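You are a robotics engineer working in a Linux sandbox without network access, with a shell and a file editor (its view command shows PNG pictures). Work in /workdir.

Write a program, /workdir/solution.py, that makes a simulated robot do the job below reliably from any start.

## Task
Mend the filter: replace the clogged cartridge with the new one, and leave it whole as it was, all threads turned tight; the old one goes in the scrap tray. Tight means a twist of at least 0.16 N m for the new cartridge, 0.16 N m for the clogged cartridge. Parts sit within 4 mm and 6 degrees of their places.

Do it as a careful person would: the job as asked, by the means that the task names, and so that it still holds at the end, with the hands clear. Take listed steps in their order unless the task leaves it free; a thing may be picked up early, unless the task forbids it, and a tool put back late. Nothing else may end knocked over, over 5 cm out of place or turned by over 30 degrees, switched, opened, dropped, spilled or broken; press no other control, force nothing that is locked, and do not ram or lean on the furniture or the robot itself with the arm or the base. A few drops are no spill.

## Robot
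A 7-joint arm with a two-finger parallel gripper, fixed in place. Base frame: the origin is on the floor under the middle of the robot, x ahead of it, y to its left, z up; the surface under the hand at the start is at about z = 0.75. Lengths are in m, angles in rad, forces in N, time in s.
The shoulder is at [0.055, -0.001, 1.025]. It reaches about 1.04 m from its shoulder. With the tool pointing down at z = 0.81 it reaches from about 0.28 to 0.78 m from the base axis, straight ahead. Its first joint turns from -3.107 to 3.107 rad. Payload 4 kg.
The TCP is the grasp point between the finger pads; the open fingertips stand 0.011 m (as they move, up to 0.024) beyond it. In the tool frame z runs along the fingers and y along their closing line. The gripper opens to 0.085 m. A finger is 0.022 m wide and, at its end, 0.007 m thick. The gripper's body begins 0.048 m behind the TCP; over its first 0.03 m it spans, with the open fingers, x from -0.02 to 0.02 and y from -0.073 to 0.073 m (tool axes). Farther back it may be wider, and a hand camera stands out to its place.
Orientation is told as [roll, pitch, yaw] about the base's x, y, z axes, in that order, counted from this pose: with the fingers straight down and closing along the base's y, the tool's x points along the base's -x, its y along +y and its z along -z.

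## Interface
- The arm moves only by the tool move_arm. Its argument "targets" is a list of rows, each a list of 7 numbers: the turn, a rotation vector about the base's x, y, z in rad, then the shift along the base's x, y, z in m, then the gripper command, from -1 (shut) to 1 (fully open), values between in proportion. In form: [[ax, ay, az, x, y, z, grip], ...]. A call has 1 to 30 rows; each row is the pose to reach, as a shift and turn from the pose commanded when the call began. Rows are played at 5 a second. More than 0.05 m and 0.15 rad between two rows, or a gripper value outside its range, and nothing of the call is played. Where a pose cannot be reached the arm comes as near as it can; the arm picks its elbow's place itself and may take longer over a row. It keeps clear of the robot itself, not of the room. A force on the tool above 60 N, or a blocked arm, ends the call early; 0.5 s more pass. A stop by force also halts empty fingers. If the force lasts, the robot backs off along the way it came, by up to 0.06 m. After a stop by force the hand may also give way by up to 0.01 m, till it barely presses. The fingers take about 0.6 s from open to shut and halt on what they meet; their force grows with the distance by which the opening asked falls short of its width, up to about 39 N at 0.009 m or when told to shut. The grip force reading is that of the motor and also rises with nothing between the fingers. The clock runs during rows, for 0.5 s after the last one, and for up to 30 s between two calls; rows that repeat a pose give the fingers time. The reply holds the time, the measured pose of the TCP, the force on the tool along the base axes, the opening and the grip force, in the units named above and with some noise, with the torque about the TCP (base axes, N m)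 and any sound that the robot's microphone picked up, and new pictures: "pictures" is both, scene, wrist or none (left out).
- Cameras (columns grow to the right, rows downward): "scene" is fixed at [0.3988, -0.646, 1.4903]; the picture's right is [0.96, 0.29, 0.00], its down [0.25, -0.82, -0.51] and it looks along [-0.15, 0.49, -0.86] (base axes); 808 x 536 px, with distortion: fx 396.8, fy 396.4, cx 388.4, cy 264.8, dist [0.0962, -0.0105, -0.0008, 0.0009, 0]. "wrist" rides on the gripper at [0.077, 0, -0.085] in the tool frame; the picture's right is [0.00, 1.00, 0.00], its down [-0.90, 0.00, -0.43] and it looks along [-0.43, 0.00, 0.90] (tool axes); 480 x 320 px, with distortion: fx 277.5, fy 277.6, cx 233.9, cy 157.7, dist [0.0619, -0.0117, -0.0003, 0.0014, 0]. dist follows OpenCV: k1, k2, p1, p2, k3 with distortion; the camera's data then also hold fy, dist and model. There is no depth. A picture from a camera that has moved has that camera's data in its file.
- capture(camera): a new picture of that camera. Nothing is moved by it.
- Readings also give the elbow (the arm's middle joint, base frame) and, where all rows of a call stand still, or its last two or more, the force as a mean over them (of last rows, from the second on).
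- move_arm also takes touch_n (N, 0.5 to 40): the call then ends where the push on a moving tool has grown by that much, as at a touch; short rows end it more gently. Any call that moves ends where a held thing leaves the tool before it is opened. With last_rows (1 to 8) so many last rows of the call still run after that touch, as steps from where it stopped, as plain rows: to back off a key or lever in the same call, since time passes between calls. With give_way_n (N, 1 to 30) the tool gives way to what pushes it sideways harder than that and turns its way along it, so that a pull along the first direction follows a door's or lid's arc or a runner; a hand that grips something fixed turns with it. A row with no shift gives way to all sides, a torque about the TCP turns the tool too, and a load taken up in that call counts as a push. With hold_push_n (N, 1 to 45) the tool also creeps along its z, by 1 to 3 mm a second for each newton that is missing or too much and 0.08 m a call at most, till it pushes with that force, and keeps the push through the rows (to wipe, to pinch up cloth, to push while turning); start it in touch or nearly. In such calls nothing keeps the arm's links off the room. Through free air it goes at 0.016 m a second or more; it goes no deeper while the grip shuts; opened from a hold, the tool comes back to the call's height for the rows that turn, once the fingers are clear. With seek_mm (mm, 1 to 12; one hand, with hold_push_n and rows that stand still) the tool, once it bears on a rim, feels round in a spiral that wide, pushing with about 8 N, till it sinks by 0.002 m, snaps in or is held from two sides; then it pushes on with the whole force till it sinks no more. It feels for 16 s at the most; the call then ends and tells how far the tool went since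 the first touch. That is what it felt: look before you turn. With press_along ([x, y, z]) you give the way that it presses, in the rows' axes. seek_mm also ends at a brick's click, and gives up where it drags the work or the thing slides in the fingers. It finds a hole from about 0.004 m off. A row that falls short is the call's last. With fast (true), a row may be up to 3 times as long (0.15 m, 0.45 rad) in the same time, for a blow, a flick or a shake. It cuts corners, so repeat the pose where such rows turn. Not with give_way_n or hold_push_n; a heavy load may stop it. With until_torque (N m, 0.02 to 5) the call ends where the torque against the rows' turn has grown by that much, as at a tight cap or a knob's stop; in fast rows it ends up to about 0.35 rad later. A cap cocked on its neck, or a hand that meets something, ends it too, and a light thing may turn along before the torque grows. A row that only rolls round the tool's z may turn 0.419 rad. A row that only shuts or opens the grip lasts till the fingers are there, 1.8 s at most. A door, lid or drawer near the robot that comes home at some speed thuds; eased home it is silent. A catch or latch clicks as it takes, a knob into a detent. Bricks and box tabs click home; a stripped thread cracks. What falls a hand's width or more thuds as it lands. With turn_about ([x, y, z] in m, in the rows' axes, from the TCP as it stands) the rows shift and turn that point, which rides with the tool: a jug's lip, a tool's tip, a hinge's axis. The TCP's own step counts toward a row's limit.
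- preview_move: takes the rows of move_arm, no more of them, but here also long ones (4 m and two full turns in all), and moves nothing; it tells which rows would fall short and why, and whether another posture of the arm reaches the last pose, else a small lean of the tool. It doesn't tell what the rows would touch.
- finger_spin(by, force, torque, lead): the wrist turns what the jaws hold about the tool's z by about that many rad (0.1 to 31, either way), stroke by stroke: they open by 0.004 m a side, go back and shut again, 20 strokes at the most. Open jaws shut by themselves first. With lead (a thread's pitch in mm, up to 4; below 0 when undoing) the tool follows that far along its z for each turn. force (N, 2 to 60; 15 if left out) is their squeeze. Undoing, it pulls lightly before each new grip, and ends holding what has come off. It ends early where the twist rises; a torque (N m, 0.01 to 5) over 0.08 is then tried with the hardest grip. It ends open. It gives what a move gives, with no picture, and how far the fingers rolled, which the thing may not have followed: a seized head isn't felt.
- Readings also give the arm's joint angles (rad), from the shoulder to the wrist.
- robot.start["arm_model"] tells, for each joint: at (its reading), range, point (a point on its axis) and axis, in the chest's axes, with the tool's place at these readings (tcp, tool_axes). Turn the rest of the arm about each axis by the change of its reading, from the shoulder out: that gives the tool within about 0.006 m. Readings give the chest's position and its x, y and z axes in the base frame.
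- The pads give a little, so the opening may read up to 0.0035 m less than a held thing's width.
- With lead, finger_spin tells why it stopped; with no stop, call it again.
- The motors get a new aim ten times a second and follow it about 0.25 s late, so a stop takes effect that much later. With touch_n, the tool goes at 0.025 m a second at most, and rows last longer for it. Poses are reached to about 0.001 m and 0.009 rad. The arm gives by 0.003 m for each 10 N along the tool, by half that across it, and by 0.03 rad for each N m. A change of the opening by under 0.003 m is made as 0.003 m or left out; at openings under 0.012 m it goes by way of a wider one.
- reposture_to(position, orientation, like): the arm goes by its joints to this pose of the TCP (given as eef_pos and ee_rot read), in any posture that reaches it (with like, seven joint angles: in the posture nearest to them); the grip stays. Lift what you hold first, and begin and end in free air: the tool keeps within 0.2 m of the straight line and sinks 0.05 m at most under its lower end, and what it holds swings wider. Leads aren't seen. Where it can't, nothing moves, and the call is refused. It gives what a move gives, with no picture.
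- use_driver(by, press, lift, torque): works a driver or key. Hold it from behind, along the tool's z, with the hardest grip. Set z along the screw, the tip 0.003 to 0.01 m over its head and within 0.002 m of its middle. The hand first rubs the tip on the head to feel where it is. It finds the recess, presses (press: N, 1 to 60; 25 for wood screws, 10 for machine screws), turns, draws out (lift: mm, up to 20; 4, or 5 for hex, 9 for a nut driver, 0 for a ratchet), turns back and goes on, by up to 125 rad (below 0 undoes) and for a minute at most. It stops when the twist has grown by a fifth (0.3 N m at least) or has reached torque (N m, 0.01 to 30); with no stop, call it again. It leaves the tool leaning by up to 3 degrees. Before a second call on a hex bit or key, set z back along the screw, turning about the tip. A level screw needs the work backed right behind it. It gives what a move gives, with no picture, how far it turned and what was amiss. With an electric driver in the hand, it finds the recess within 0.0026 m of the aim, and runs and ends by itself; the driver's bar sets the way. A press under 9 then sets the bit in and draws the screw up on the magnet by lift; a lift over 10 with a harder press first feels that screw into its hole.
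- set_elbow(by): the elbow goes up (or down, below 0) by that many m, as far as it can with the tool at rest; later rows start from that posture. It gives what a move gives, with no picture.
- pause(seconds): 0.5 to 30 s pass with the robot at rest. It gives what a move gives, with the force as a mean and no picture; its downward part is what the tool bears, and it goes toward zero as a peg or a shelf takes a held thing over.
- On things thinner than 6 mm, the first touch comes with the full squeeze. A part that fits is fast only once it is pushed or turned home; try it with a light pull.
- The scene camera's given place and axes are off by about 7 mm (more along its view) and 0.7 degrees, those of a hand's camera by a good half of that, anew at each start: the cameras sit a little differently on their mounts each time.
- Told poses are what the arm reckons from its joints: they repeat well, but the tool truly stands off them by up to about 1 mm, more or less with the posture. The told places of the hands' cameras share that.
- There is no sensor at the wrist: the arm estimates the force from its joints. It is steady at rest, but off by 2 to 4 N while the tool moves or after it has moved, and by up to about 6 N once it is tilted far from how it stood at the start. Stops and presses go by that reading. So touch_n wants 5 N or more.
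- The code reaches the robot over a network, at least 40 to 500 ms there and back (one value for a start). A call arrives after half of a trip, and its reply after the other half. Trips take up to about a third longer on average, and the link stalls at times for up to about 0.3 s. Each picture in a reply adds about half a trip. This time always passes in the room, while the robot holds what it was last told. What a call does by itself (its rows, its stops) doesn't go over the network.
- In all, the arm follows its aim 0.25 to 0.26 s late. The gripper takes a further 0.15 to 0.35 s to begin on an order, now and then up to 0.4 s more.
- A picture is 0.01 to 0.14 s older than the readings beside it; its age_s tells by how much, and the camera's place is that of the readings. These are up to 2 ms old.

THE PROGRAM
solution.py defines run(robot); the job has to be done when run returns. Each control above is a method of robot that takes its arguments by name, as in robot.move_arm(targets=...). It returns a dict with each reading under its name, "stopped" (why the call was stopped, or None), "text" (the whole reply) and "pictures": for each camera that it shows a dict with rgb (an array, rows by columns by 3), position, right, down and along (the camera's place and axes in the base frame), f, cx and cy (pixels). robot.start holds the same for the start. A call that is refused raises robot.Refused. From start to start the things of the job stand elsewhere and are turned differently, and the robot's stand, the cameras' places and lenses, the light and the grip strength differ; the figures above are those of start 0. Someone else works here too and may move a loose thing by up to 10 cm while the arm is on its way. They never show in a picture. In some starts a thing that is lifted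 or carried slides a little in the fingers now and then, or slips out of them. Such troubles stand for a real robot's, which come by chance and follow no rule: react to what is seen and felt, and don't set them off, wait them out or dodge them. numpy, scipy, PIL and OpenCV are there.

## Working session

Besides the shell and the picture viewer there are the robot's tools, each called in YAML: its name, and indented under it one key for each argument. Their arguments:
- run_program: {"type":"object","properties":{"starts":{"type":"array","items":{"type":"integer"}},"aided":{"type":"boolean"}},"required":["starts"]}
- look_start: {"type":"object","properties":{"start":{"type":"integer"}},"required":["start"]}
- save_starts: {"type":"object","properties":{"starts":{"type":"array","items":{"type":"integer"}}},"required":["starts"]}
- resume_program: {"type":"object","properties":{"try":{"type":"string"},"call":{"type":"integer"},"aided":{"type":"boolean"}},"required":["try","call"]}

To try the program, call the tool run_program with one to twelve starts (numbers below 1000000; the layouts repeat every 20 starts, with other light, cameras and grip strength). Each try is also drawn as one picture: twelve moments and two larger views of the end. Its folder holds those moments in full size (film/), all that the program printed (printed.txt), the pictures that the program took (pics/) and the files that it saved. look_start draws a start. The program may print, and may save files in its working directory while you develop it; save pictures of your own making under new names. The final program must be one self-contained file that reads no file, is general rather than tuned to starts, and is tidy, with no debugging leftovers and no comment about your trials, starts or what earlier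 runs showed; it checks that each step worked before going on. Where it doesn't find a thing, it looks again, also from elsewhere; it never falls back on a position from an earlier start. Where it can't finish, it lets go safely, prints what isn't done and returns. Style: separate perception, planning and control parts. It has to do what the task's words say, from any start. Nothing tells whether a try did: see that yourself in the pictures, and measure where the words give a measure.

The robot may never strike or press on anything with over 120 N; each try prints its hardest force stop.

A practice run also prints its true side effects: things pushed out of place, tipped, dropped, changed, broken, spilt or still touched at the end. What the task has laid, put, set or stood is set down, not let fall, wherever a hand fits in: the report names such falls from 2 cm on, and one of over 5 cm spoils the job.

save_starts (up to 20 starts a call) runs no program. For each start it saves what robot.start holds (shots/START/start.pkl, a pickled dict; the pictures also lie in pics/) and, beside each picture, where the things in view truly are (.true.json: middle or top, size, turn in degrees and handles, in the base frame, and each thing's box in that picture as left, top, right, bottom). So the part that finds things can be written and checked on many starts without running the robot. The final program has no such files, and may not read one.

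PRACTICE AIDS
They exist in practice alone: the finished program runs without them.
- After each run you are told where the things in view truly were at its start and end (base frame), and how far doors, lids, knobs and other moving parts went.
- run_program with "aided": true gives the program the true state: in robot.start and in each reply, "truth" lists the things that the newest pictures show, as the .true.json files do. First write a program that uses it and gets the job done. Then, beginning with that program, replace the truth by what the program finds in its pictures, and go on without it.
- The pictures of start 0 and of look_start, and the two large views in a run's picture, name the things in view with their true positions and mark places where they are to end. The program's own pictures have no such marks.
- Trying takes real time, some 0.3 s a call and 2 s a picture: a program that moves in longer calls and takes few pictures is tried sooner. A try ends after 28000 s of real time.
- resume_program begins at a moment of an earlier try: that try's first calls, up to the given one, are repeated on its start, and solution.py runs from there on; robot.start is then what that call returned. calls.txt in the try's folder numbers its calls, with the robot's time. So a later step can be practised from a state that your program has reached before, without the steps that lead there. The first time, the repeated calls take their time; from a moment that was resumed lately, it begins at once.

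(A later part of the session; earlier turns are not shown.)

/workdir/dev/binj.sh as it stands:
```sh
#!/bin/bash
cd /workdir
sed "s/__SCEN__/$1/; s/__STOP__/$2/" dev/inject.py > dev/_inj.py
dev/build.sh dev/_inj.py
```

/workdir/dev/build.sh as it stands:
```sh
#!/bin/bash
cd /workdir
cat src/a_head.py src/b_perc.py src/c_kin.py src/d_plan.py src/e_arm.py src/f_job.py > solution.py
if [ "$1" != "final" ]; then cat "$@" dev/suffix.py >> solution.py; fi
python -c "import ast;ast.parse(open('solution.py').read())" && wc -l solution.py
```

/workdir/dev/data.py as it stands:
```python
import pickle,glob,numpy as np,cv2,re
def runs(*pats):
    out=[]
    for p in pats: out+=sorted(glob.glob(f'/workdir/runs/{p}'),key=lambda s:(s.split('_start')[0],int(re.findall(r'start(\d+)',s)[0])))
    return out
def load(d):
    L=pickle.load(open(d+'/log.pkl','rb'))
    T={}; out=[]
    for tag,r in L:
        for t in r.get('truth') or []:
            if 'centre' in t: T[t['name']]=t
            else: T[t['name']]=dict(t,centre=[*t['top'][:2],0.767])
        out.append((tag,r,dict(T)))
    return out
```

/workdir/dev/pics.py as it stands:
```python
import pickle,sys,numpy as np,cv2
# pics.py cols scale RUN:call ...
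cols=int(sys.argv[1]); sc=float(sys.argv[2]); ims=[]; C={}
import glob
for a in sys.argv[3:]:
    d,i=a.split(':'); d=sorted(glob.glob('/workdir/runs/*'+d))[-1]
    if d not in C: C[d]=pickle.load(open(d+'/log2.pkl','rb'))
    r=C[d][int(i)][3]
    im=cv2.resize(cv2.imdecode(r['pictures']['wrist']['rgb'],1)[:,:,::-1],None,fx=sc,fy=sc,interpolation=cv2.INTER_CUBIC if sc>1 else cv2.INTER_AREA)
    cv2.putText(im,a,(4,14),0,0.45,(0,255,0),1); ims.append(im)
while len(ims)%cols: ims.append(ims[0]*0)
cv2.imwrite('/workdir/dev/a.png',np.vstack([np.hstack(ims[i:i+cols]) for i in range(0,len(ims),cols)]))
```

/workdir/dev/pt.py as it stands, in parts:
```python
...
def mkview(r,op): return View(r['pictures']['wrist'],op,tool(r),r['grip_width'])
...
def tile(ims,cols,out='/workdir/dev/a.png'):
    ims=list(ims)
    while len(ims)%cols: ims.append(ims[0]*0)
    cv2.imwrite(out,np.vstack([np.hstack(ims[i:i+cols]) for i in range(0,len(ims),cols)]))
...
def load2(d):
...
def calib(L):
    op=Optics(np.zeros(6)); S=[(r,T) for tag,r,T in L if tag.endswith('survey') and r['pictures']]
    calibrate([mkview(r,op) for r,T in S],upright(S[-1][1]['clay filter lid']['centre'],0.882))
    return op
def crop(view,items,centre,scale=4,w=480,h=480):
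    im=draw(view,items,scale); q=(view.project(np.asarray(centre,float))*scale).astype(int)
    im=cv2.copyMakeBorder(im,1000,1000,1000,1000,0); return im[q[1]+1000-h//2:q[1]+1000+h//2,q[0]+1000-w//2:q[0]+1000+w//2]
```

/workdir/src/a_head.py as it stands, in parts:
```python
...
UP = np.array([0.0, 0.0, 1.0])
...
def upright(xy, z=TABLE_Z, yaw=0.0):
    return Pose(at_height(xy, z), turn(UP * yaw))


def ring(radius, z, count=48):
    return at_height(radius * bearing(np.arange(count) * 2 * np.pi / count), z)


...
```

run_program:
  starts: [108,109,110,111,113,117,102,103]
  aided: true

```text
start 108: the program ran to its end; ended at 317 s after 88 calls; force stops 0; side effects: none; picture: runs/024_start108/film.png
truly, at the start (base frame, m): clay filter pot middle [0.285, -0.373, 0.82], turned 176.0 degrees; clay filter lid middle [0.285, -0.373, 0.908], turned 176.0 degrees; new cartridge middle [0.176, -0.59, 0.776], turned 20.0 degrees; scrap tray top [0.026, -0.477, 0.754], turned -127.0 degrees; scrap tray middle [0.026, -0.477, 0.767], turned -127.0 degrees
truly, at the end (base frame, m): clay filter pot middle [0.285, -0.374, 0.82], turned 176.0 degrees; clay filter lid middle [0.196, -0.583, 0.776], turned 176.0 degrees; new cartridge middle [0.467, -0.374, 0.803], turned 74.0 degrees; clogged cartridge middle [0.267, -0.409, 0.82], turned -139.0 degrees; scrap tray top [0.026, -0.477, 0.754], turned -127.0 degrees
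INJECT old_lift 67 [ 0.282 -0.379  0.919] [-0.004 -0.005  0.   ]
clay filter lid [-0.09  -0.209  0.026] 0 [0.75, 0.803]
new cartridge [ 0.181 -0.     0.053] 0 [0.75, 0.857]
clogged cartridge [-0.019 -0.035  0.07 ] 40 [0.757, 0.883]

start 109: the program ran to its end; ended at 314 s after 86 calls; force stops 0; side effects: none; picture: runs/024_start109/film.png
truly, at the start (base frame, m): clay filter pot middle [0.347, -0.421, 0.82], turned 179.0 degrees; clay filter lid middle [0.347, -0.421, 0.908], turned 179.0 degrees; new cartridge middle [0.219, -0.68, 0.776], turned -2.0 degrees; scrap tray top [0.088, -0.518, 0.754], turned -157.0 degrees; scrap tray middle [0.088, -0.518, 0.767], turned -157.0 degrees
truly, at the end (base frame, m): clay filter pot middle [0.347, -0.42, 0.82], turned 179.0 degrees; cartridge washer middle [0.347, -0.42, 0.769], turned 179.0 degrees; clay filter lid middle [0.386, -0.19, 0.776], turned 179.0 degrees; new cartridge middle [0.267, -0.58, 0.803], turned -150.0 degrees; clogged cartridge middle [0.378, -0.396, 0.821], turned -131.0 degrees; scrap tray top [0.088, -0.518, 0.754], turned -157.0 degrees
INJECT old_lift 66 [ 0.351 -0.415  0.932] [0.005 0.004 0.   ]
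clay filter lid [0.04  0.23  0.026] 0 [0.75, 0.803]
new cartridge [-0.079 -0.16   0.053] 0 [0.75, 0.857]
clogged cartridge [0.032 0.024 0.071] 41 [0.761, 0.882]

start 110: the program ran to its end; ended at 311 s after 88 calls; force stops 0; side effects: none; picture: runs/024_start110/film.png
truly, at the start (base frame, m): clay filter pot middle [0.351, -0.305, 0.82], turned -169.0 degrees; clay filter lid middle [0.351, -0.305, 0.908], turned -169.0 degrees; new cartridge middle [0.246, -0.648, 0.776], turned 24.0 degrees; scrap tray top [0.134, -0.426, 0.754], turned -121.0 degrees; scrap tray middle [0.134, -0.426, 0.767], turned -121.0 degrees
truly, at the end (base frame, m): clay filter pot middle [0.351, -0.305, 0.82], turned -169.0 degrees; clay filter lid middle [0.312, -0.535, 0.776], turned -169.0 degrees; new cartridge middle [0.132, -0.603, 0.803], turned -180.0 degrees; clogged cartridge middle [0.312, -0.306, 0.821], turned -118.0 degrees; scrap tray top [0.134, -0.426, 0.754], turned -121.0 degrees
INJECT old_lift 67 [ 0.347 -0.305  0.931] [-0.005  0.001  0.   ]
clay filter lid [-0.039 -0.231  0.026] 0 [0.75, 0.803]
new cartridge [-0.219 -0.299  0.053] 0 [0.75, 0.857]
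clogged cartridge [-0.039 -0.002  0.071] 40 [0.756, 0.886]

start 111: the program ran to its end; ended at 332 s after 88 calls; force stops 0; side effects: none; picture: runs/024_start111/film.png
truly, at the start (base frame, m): clay filter pot middle [0.247, -0.379, 0.82], turned -133.0 degrees; clay filter lid middle [0.247, -0.379, 0.908], turned -133.0 degrees; new cartridge middle [0.148, -0.68, 0.776], turned 131.0 degrees; scrap tray top [0.068, -0.515, 0.754], turned -147.0 degrees
truly, at the end (base frame, m): clay filter pot middle [0.247, -0.379, 0.82], turned -133.0 degrees; cartridge washer middle [0.247, -0.379, 0.768], turned -133.0 degrees; clay filter lid middle [0.417, -0.22, 0.776], turned -133.0 degrees; new cartridge middle [0.207, -0.599, 0.803], turned 30.0 degrees; clogged cartridge middle [0.206, -0.388, 0.822], turned -88.0 degrees; scrap tray top [0.068, -0.515, 0.754], turned -147.0 degrees
INJECT old_lift 67 [ 0.234 -0.384  0.919] [-0.013 -0.005  0.   ]
clay filter lid [0.171 0.16  0.026] 0 [0.75, 0.803]
new cartridge [-0.039 -0.219  0.053] 0 [0.75, 0.857]
clogged cartridge [-0.04  -0.008  0.072] 35 [0.76, 0.883]

start 113: the program ran to its end; ended at 309 s after 87 calls; force stops 0; side effects: none; picture: runs/024_start113/film.png
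truly, at the start (base frame, m): clay filter pot middle [0.343, -0.446, 0.82], turned -112.0 degrees; clay filter lid middle [0.343, -0.446, 0.908], turned -112.0 degrees; new cartridge middle [0.228, -0.682, 0.776], turned 0.0 degrees; scrap tray top [0.107, -0.554, 0.754], turned -112.0 degrees
truly, at the end (base frame, m): clay filter pot middle [0.343, -0.446, 0.82], turned -112.0 degrees; cartridge washer middle [0.343, -0.446, 0.768], turned -112.0 degrees; clay filter lid middle [0.384, -0.215, 0.776], turned -112.0 degrees; new cartridge middle [0.523, -0.405, 0.803], turned 75.0 degrees; clogged cartridge middle [0.374, -0.42, 0.821], turned -63.0 degrees; scrap tray top [0.107, -0.554, 0.754], turned -112.0 degrees
INJECT old_lift 67 [ 0.351 -0.441  0.932] [0.008 0.004 0.   ]
clay filter lid [0.04  0.23  0.026] 0 [0.75, 0.803]
new cartridge [0.179 0.04  0.053] 0 [0.75, 0.857]
clogged cartridge [0.03  0.025 0.071] 38 [0.758, 0.883]

start 117: the program ran to its end; ended at 307 s after 89 calls; force stops 0; side effects: cf old was dropped, not set down; picture: runs/024_start117/film.png
truly, at the start (base frame, m): clay filter pot middle [0.494, -0.093, 0.82], turned -40.0 degrees; clay filter lid middle [0.494, -0.093, 0.908], turned -40.0 degrees; new cartridge middle [0.53, -0.324, 0.776], turned 169.0 degrees; scrap tray top [0.342, -0.455, 0.754], turned -88.0 degrees; scrap tray middle [0.342, -0.455, 0.767], turned -88.0 degrees; leaflet middle [0.757, -0.246, 0.883], turned -89.0 degrees
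truly, at the end (base frame, m): clay filter pot middle [0.494, -0.093, 0.82], turned -40.0 degrees; clay filter lid middle [0.525, -0.322, 0.776], turned -39.0 degrees; new cartridge middle [0.653, 0.047, 0.803], turned 105.0 degrees; clogged cartridge middle [0.525, -0.117, 0.821], turned 11.0 degrees; scrap tray top [0.342, -0.455, 0.754], turned -88.0 degrees
INJECT old_lift 68 [ 0.498 -0.098  1.001] [ 0.004 -0.004  0.   ]
clay filter lid [ 0.03  -0.23   0.026] 0 [0.75, 0.803]
new cartridge [0.158 0.139 0.053] 0 [0.75, 0.857]
clogged cartridge [ 0.03  -0.025  0.071] 41 [0.756, 0.886]

start 102: the program ran to its end; ended at 303 s after 87 calls; force stops 0; side effects: cf old was dropped, not set down; picture: runs/024_start102/film.png
truly, at the start (base frame, m): clay filter pot middle [0.599, -0.196, 0.82], turned -140.0 degrees; clay filter lid middle [0.599, -0.196, 0.908], turned -140.0 degrees; new cartridge middle [0.629, -0.487, 0.776], turned 174.0 degrees; scrap tray top [0.45, -0.486, 0.754], turned -83.0 degrees
truly, at the end (base frame, m): clay filter pot middle [0.599, -0.196, 0.82], turned -140.0 degrees; cartridge washer middle [0.599, -0.196, 0.768], turned -140.0 degrees; clay filter lid middle [0.459, -0.005, 0.776], turned -140.0 degrees; new cartridge middle [0.457, -0.314, 0.803], turned -166.0 degrees; clogged cartridge middle [0.557, -0.187, 0.822], turned -98.0 degrees; scrap tray top [0.45, -0.486, 0.754], turned -83.0 degrees
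INJECT old_lift 67 [ 0.587 -0.193  0.987] [-0.012  0.002  0.   ]
clay filter lid [-0.139  0.19   0.026] 0 [0.75, 0.803]
new cartridge [-0.141 -0.119  0.053] 0 [0.75, 0.857]
clogged cartridge [-0.041  0.008  0.072] 33 [0.761, 0.882]

start 103: the program ran to its end; ended at 301 s after 87 calls; force stops 0; side effects: cf old was dropped, not set down; picture: runs/024_start103/film.png
truly, at the start (base frame, m): clay filter pot middle [0.349, -0.485, 0.82], turned -146.0 degrees; clay filter lid middle [0.349, -0.485, 0.908], turned -146.0 degrees; new cartridge middle [0.281, -0.696, 0.776], turned -148.0 degrees; scrap tray top [0.135, -0.598, 0.754], turned -144.0 degrees
truly, at the end (base frame, m): clay filter pot middle [0.349, -0.485, 0.82], turned -146.0 degrees; clay filter lid middle [0.518, -0.326, 0.776], turned -146.0 degrees; new cartridge middle [0.329, -0.327, 0.803], turned 45.0 degrees; clogged cartridge middle [0.311, -0.471, 0.82], turned -109.0 degrees; scrap tray top [0.135, -0.598, 0.754], turned -144.0 degrees
INJECT old_lift 67 [ 0.342 -0.481  1.001] [-0.007  0.003  0.   ]
clay filter lid [0.17  0.159 0.026] 0 [0.75, 0.803]
new cartridge [-0.019  0.158  0.053] 0 [0.75, 0.857]
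clogged cartridge [-0.037  0.014  0.07 ] 39 [0.76, 0.879]
```

```bash
cd /workdir && python - <<'EOF'
import pickle,glob,os
args=[]
for s in (108,111,117):
    L=pickle.load(open(f'runs/024_start{s}/log2.pkl','rb'))
    idx=[i for i,l in enumerate(L) if 'wrist' in l[3]['pictures']][-7:-4]
    args+=[f't{s}:{i}' for i in idx]
os.system('python dev/pics.py 3 1 '+' '.join(args))
print([t for t in L[idx[0]][3]['truth'] if 'clogged' in t['name']])
EOF
```

```text
[{'name': 'clogged cartridge', 'centre': [0.525, -0.117, 0.821], 'size': [0.054, 0.054, 0.107], 'yaw': 11.0, 'tilt': 41, 'foot_top_z': [0.756, 0.886]}]
```

View /workdir/dev/a.png

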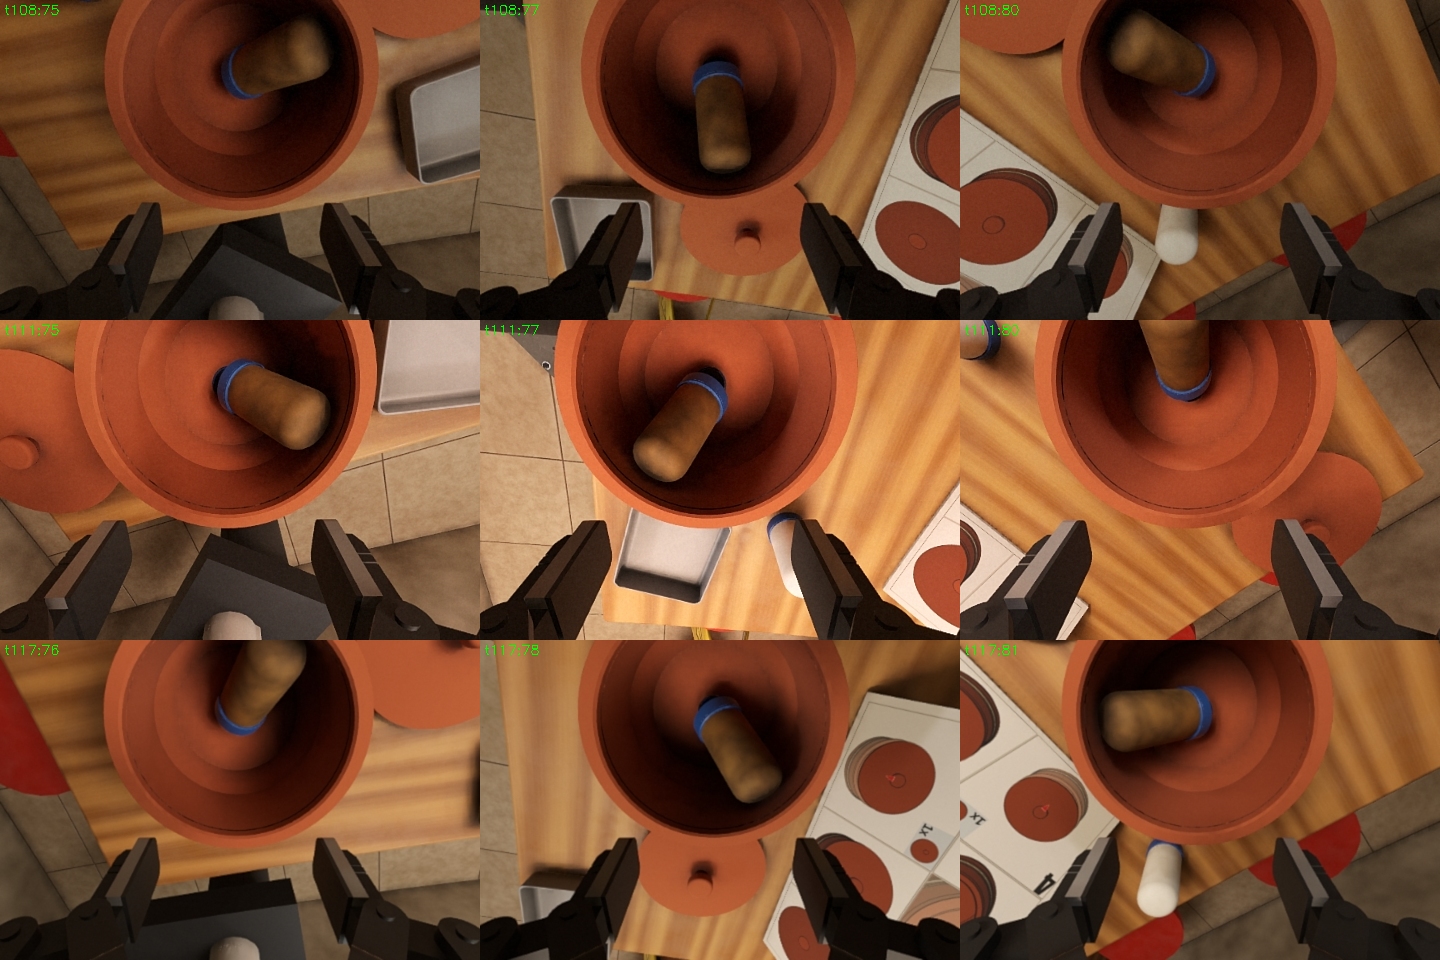

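```bash
cd /workdir && dev/binj.sh "['lid_off','lid_off','lid_on','old_carry']" True
```

```text
1756 solution.py
```

run_program:
  starts: [128,129,130,131,133,137,122,123,135,139]
  aided: true

```text
start 128: the program ran to its end; ended at 128 s after 58 calls; force stops 0; side effects: none; picture: runs/025_start128/film.png
truly, at the start (base frame, m): clay filter pot middle [0.285, -0.373, 0.82], turned 176.0 degrees; clay filter lid middle [0.285, -0.373, 0.908], turned 176.0 degrees; new cartridge middle [0.176, -0.59, 0.776], turned 20.0 degrees; scrap tray top [0.026, -0.477, 0.754], turned -127.0 degrees
truly, at the end (base frame, m): clay filter pot middle [0.285, -0.373, 0.82], turned 176.0 degrees; clay filter lid middle [0.222, -0.518, 0.842], turned 166.0 degrees; new cartridge middle [0.466, -0.372, 0.803], turned 55.0 degrees; clogged cartridge middle [0.285, -0.373, 0.825], turned 176.0 degrees; scrap tray top [0.026, -0.477, 0.754], turned -127.0 degrees
INJECT lid_off 40 [ 0.228 -0.505  0.972] [0. 0. 0.]
clay filter lid [-0.063 -0.144  0.092] 58 [0.721, 0.963]
new cartridge [0.181 0.002 0.053] 0 [0.75, 0.857]
clogged cartridge [0.    0.001 0.075] 0 [0.771, 0.878]

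start 129: the program ran to its end; ended at 116 s after 58 calls; force stops 0; side effects: none; picture: runs/025_start129/film.png
truly, at the start (base frame, m): clay filter pot middle [0.347, -0.421, 0.82], turned 179.0 degrees; clay filter lid middle [0.347, -0.421, 0.908], turned 179.0 degrees; new cartridge middle [0.219, -0.68, 0.776], turned -2.0 degrees; scrap tray top [0.088, -0.518, 0.754], turned -157.0 degrees; scrap tray middle [0.088, -0.518, 0.767], turned -157.0 degrees
truly, at the end (base frame, m): clay filter pot middle [0.347, -0.421, 0.82], turned 179.0 degrees; clay filter lid middle [0.357, -0.362, 0.916], turned 179.0 degrees; new cartridge middle [0.269, -0.58, 0.803], turned -150.0 degrees; clogged cartridge middle [0.347, -0.421, 0.825], turned 179.0 degrees; scrap tray top [0.088, -0.518, 0.754], turned -157.0 degrees
INJECT lid_off 39 [ 0.36  -0.363  0.972] [0. 0. 0.]
clay filter lid [0.008 0.058 0.166] 0 [0.89, 0.943]
new cartridge [-0.08  -0.16   0.053] 0 [0.75, 0.857]

start 130: the program ran to its end; ended at 541 s after 150 calls; force stops 0; side effects: none; picture: runs/025_start130/film.png
truly, at the start (base frame, m): clay filter pot middle [0.351, -0.305, 0.82], turned -169.0 degrees; clay filter lid middle [0.351, -0.305, 0.908], turned -169.0 degrees; new cartridge middle [0.246, -0.648, 0.776], turned 24.0 degrees; scrap tray top [0.134, -0.426, 0.754], turned -121.0 degrees
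truly, at the end (base frame, m): clay filter pot middle [0.351, -0.305, 0.82], turned -169.0 degrees; clay filter lid middle [0.336, -0.391, 0.916], turned -169.0 degrees; clogged cartridge middle [0.137, -0.424, 0.807], turned 38.0 degrees
TROUBLE 25 the arm did not get where it was sent (the held thing left the tool)
INJECT lid_on 131 [ 0.337 -0.392  1.007] [0. 0. 0.]
clay filter lid [-0.016 -0.085  0.166] 0 [0.89, 0.943]
new cartridge [-0.001  0.001  0.075] 0 [0.771, 0.878]
clogged cartridge [-0.215 -0.118  0.057] 0 [0.754, 0.861]

start 131: the program ran to its end; ended at 309 s after 87 calls; force stops 0; side effects: cf old was dropped, not set down; picture: runs/025_start131/film.png
truly, at the start (base frame, m): clay filter pot middle [0.247, -0.379, 0.82], turned -133.0 degrees; clay filter lid middle [0.247, -0.379, 0.908], turned -133.0 degrees; new cartridge middle [0.148, -0.68, 0.776], turned 131.0 degrees; scrap tray top [0.068, -0.515, 0.754], turned -147.0 degrees; scrap tray middle [0.068, -0.515, 0.767], turned -147.0 degrees
truly, at the end (base frame, m): clay filter pot middle [0.247, -0.379, 0.82], turned -133.0 degrees; cartridge washer middle [0.247, -0.379, 0.768], turned -133.0 degrees; clay filter lid middle [0.477, -0.419, 0.776], turned -133.0 degrees; new cartridge middle [0.208, -0.599, 0.803], turned 30.0 degrees; clogged cartridge middle [0.15, -0.452, 0.835], turned 147.0 degrees; scrap tray top [0.068, -0.515, 0.754], turned -147.0 degrees
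INJECT old_carry 69 [ 0.131 -0.466  1.03 ] [0. 0. 0.]
clay filter lid [ 0.231 -0.041  0.026] 0 [0.75, 0.803]
new cartridge [-0.038 -0.221  0.053] 0 [0.75, 0.857]
clogged cartridge [-0.096 -0.074  0.085] 7 [0.778, 0.893]

start 133: the program ran to its end; ended at 138 s after 58 calls; force stops 0; side effects: none; picture: runs/025_start133/film.png
truly, at the start (base frame, m): clay filter pot middle [0.343, -0.446, 0.82], turned -112.0 degrees; clay filter lid middle [0.343, -0.446, 0.908], turned -112.0 degrees; new cartridge middle [0.228, -0.682, 0.776], turned 0.0 degrees; scrap tray top [0.107, -0.554, 0.754], turned -112.0 degrees
truly, at the end (base frame, m): clay filter pot middle [0.343, -0.446, 0.82], turned -112.0 degrees; clay filter lid middle [0.369, -0.293, 0.841], turned -124.0 degrees; new cartridge middle [0.523, -0.406, 0.803], turned 74.0 degrees; clogged cartridge middle [0.343, -0.446, 0.825], turned -112.0 degrees; scrap tray top [0.107, -0.554, 0.754], turned -112.0 degrees
INJECT lid_off 40 [ 0.368 -0.302  0.972] [0. 0. 0.]
clay filter lid [0.026 0.153 0.091] 60 [0.73, 0.953]
new cartridge [0.18  0.04  0.053] 0 [0.75, 0.857]
clogged cartridge [-0.     0.     0.075] 0 [0.771, 0.878]

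start 137: the program ran to its end; ended at 303 s after 87 calls; force stops 0; side effects: cf old broken; cf old was dropped, not set down; picture: runs/025_start137/film.png
truly, at the start (base frame, m): clay filter pot middle [0.494, -0.093, 0.82], turned -40.0 degrees; clay filter lid middle [0.494, -0.093, 0.908], turned -40.0 degrees; new cartridge middle [0.53, -0.324, 0.776], turned 169.0 degrees; scrap tray top [0.342, -0.455, 0.754], turned -88.0 degrees
truly, at the end (base frame, m): clay filter pot middle [0.494, -0.093, 0.82], turned -40.0 degrees; clay filter lid middle [0.524, -0.323, 0.776], turned -40.0 degrees; new cartridge middle [0.655, 0.046, 0.803], turned 106.0 degrees; clogged cartridge middle [-13.498, 0.496, -59.987], turned -98.0 degrees; scrap tray top [0.342, -0.455, 0.754], turned -88.0 degrees
INJECT old_carry 69 [ 0.382 -0.361  1.03 ] [0. 0. 0.]
clay filter lid [ 0.029 -0.23   0.026] 0 [0.75, 0.803]
new cartridge [0.16  0.139 0.053] 0 [0.75, 0.857]
clogged cartridge [-13.993   0.589 -60.737] 76 [-60.037, -59.938]

start 122: the program ran to its end; ended at 487 s after 130 calls; force stops 0; side effects: none; picture: runs/025_start122/film.png
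truly, at the start (base frame, m): clay filter pot middle [0.599, -0.196, 0.82], turned -140.0 degrees; clay filter lid middle [0.599, -0.196, 0.908], turned -140.0 degrees; new cartridge middle [0.629, -0.487, 0.776], turned 174.0 degrees; scrap tray top [0.45, -0.486, 0.754], turned -83.0 degrees
truly, at the end (base frame, m): clay filter pot middle [0.598, -0.195, 0.82], turned -141.0 degrees; clay filter lid middle [0.563, -0.146, 0.916], turned -140.0 degrees; new cartridge middle [0.598, -0.195, 0.825], turned -76.0 degrees; clogged cartridge middle [0.449, -0.485, 0.807], turned 71.0 degrees; scrap tray top [0.45, -0.486, 0.754], turned -83.0 degrees
INJECT lid_on 111 [ 0.562 -0.147  1.007] [0. 0. 0.]
clay filter lid [-0.033  0.048  0.166] 0 [0.89, 0.943]
new cartridge [ 0.002 -0.001  0.075] 0 [0.771, 0.878]
clogged cartridge [-0.147 -0.291  0.057] 0 [0.754, 0.861]

start 123: the program ran to its end; ended at 307 s after 88 calls; force stops 0; side effects: cf old was dropped, not set down; picture: runs/025_start123/film.png
truly, at the start (base frame, m): clay filter pot middle [0.349, -0.485, 0.82], turned -146.0 degrees; clay filter lid middle [0.349, -0.485, 0.908], turned -146.0 degrees; new cartridge middle [0.281, -0.696, 0.776], turned -148.0 degrees; scrap tray top [0.135, -0.598, 0.754], turned -144.0 degrees; scrap tray middle [0.135, -0.598, 0.767], turned -144.0 degrees
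truly, at the end (base frame, m): clay filter pot middle [0.349, -0.485, 0.82], turned -146.0 degrees; clay filter lid middle [0.52, -0.325, 0.776], turned -146.0 degrees; new cartridge middle [0.329, -0.325, 0.803], turned 0.0 degrees; clogged cartridge middle [0.372, -0.472, 0.8], turned 56.0 degrees; scrap tray top [0.135, -0.598, 0.754], turned -144.0 degrees
INJECT old_carry 69 [ 0.287 -0.516  1.03 ] [0. 0. 0.]
clay filter lid [0.172 0.16  0.026] 0 [0.75, 0.803]
new cartridge [-0.019  0.16   0.053] 0 [0.75, 0.857]
clogged cartridge [0.024 0.013 0.05 ] 111 [0.751, 0.849]

start 135: the program ran to its end; ended at 116 s after 59 calls; force stops 0; side effects: none; picture: runs/025_start135/film.png
truly, at the start (base frame, m): clay filter pot middle [0.269, -0.51, 0.82], turned -169.0 degrees; clay filter lid middle [0.269, -0.51, 0.908], turned -169.0 degrees; new cartridge middle [0.133, -0.748, 0.776], turned 53.0 degrees; scrap tray top [-0.004, -0.595, 0.754], turned -122.0 degrees; leaflet middle [0.52, -0.628, 0.883], turned -136.0 degrees
truly, at the end (base frame, m): clay filter pot middle [0.269, -0.51, 0.82], turned -169.0 degrees; clay filter lid middle [0.285, -0.42, 0.916], turned -170.0 degrees; new cartridge middle [0.451, -0.449, 0.803], turned 58.0 degrees; clogged cartridge middle [0.269, -0.51, 0.825], turned -169.0 degrees; scrap tray top [-0.004, -0.595, 0.754], turned -122.0 degrees
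INJECT lid_off 40 [ 0.285 -0.422  0.972] [0. 0. 0.]
clay filter lid [0.015 0.089 0.166] 0 [0.89, 0.943]
new cartridge [0.181 0.06  0.053] 0 [0.75, 0.857]
clogged cartridge [-0.001 -0.001  0.075] 0 [0.771, 0.878]

start 139: the program ran to its end; ended at 133 s after 60 calls; force stops 0; side effects: none; picture: runs/025_start139/film.png
truly, at the start (base frame, m): clay filter pot middle [0.309, -0.432, 0.82], turned -129.0 degrees; clay filter lid middle [0.309, -0.432, 0.908], turned -129.0 degrees; new cartridge middle [0.192, -0.769, 0.776], turned 151.0 degrees; scrap tray top [0.118, -0.56, 0.754], turned 158.0 degrees; scrap tray middle [0.118, -0.56, 0.767], turned 158.0 degrees
truly, at the end (base frame, m): clay filter pot middle [0.309, -0.432, 0.82], turned -129.0 degrees; clay filter lid middle [0.321, -0.377, 0.916], turned -129.0 degrees; new cartridge middle [0.491, -0.433, 0.803], turned 76.0 degrees; scrap tray top [0.118, -0.56, 0.754], turned 158.0 degrees
INJECT lid_off 40 [ 0.322 -0.379  0.972] [0. 0. 0.]
clay filter lid [0.011 0.056 0.166] 0 [0.89, 0.943]
new cartridge [0.181 0.    0.053] 0 [0.75, 0.857]
```

```bash
cd /workdir && sed -i '2a def note(*a,**k): pass' dev/pt.py && cat > dev/t8.py <<'EOF'
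exec(open('/workdir/dev/pt.py').read())
L=load2('runs/024_start111'); op=calib(L)
S=[(r,T) for tag,r,T in L if r['pictures']][-7:-4]
ims=[]
for r,T in S:
    v=mkview(r,op); pot=upright(T['clay filter pot']['centre'])
    ims.append(crop(v,[([('c',ring(rr,z-0.75,96))],pot) for rr,z in ((0.085,0.89),(0.078,0.80),(0.055,0.766))],pot.p+UP*0.07,2,520,520))
tile(ims,3)
EOF
python dev/t8.py
```

```text
(no output)
```

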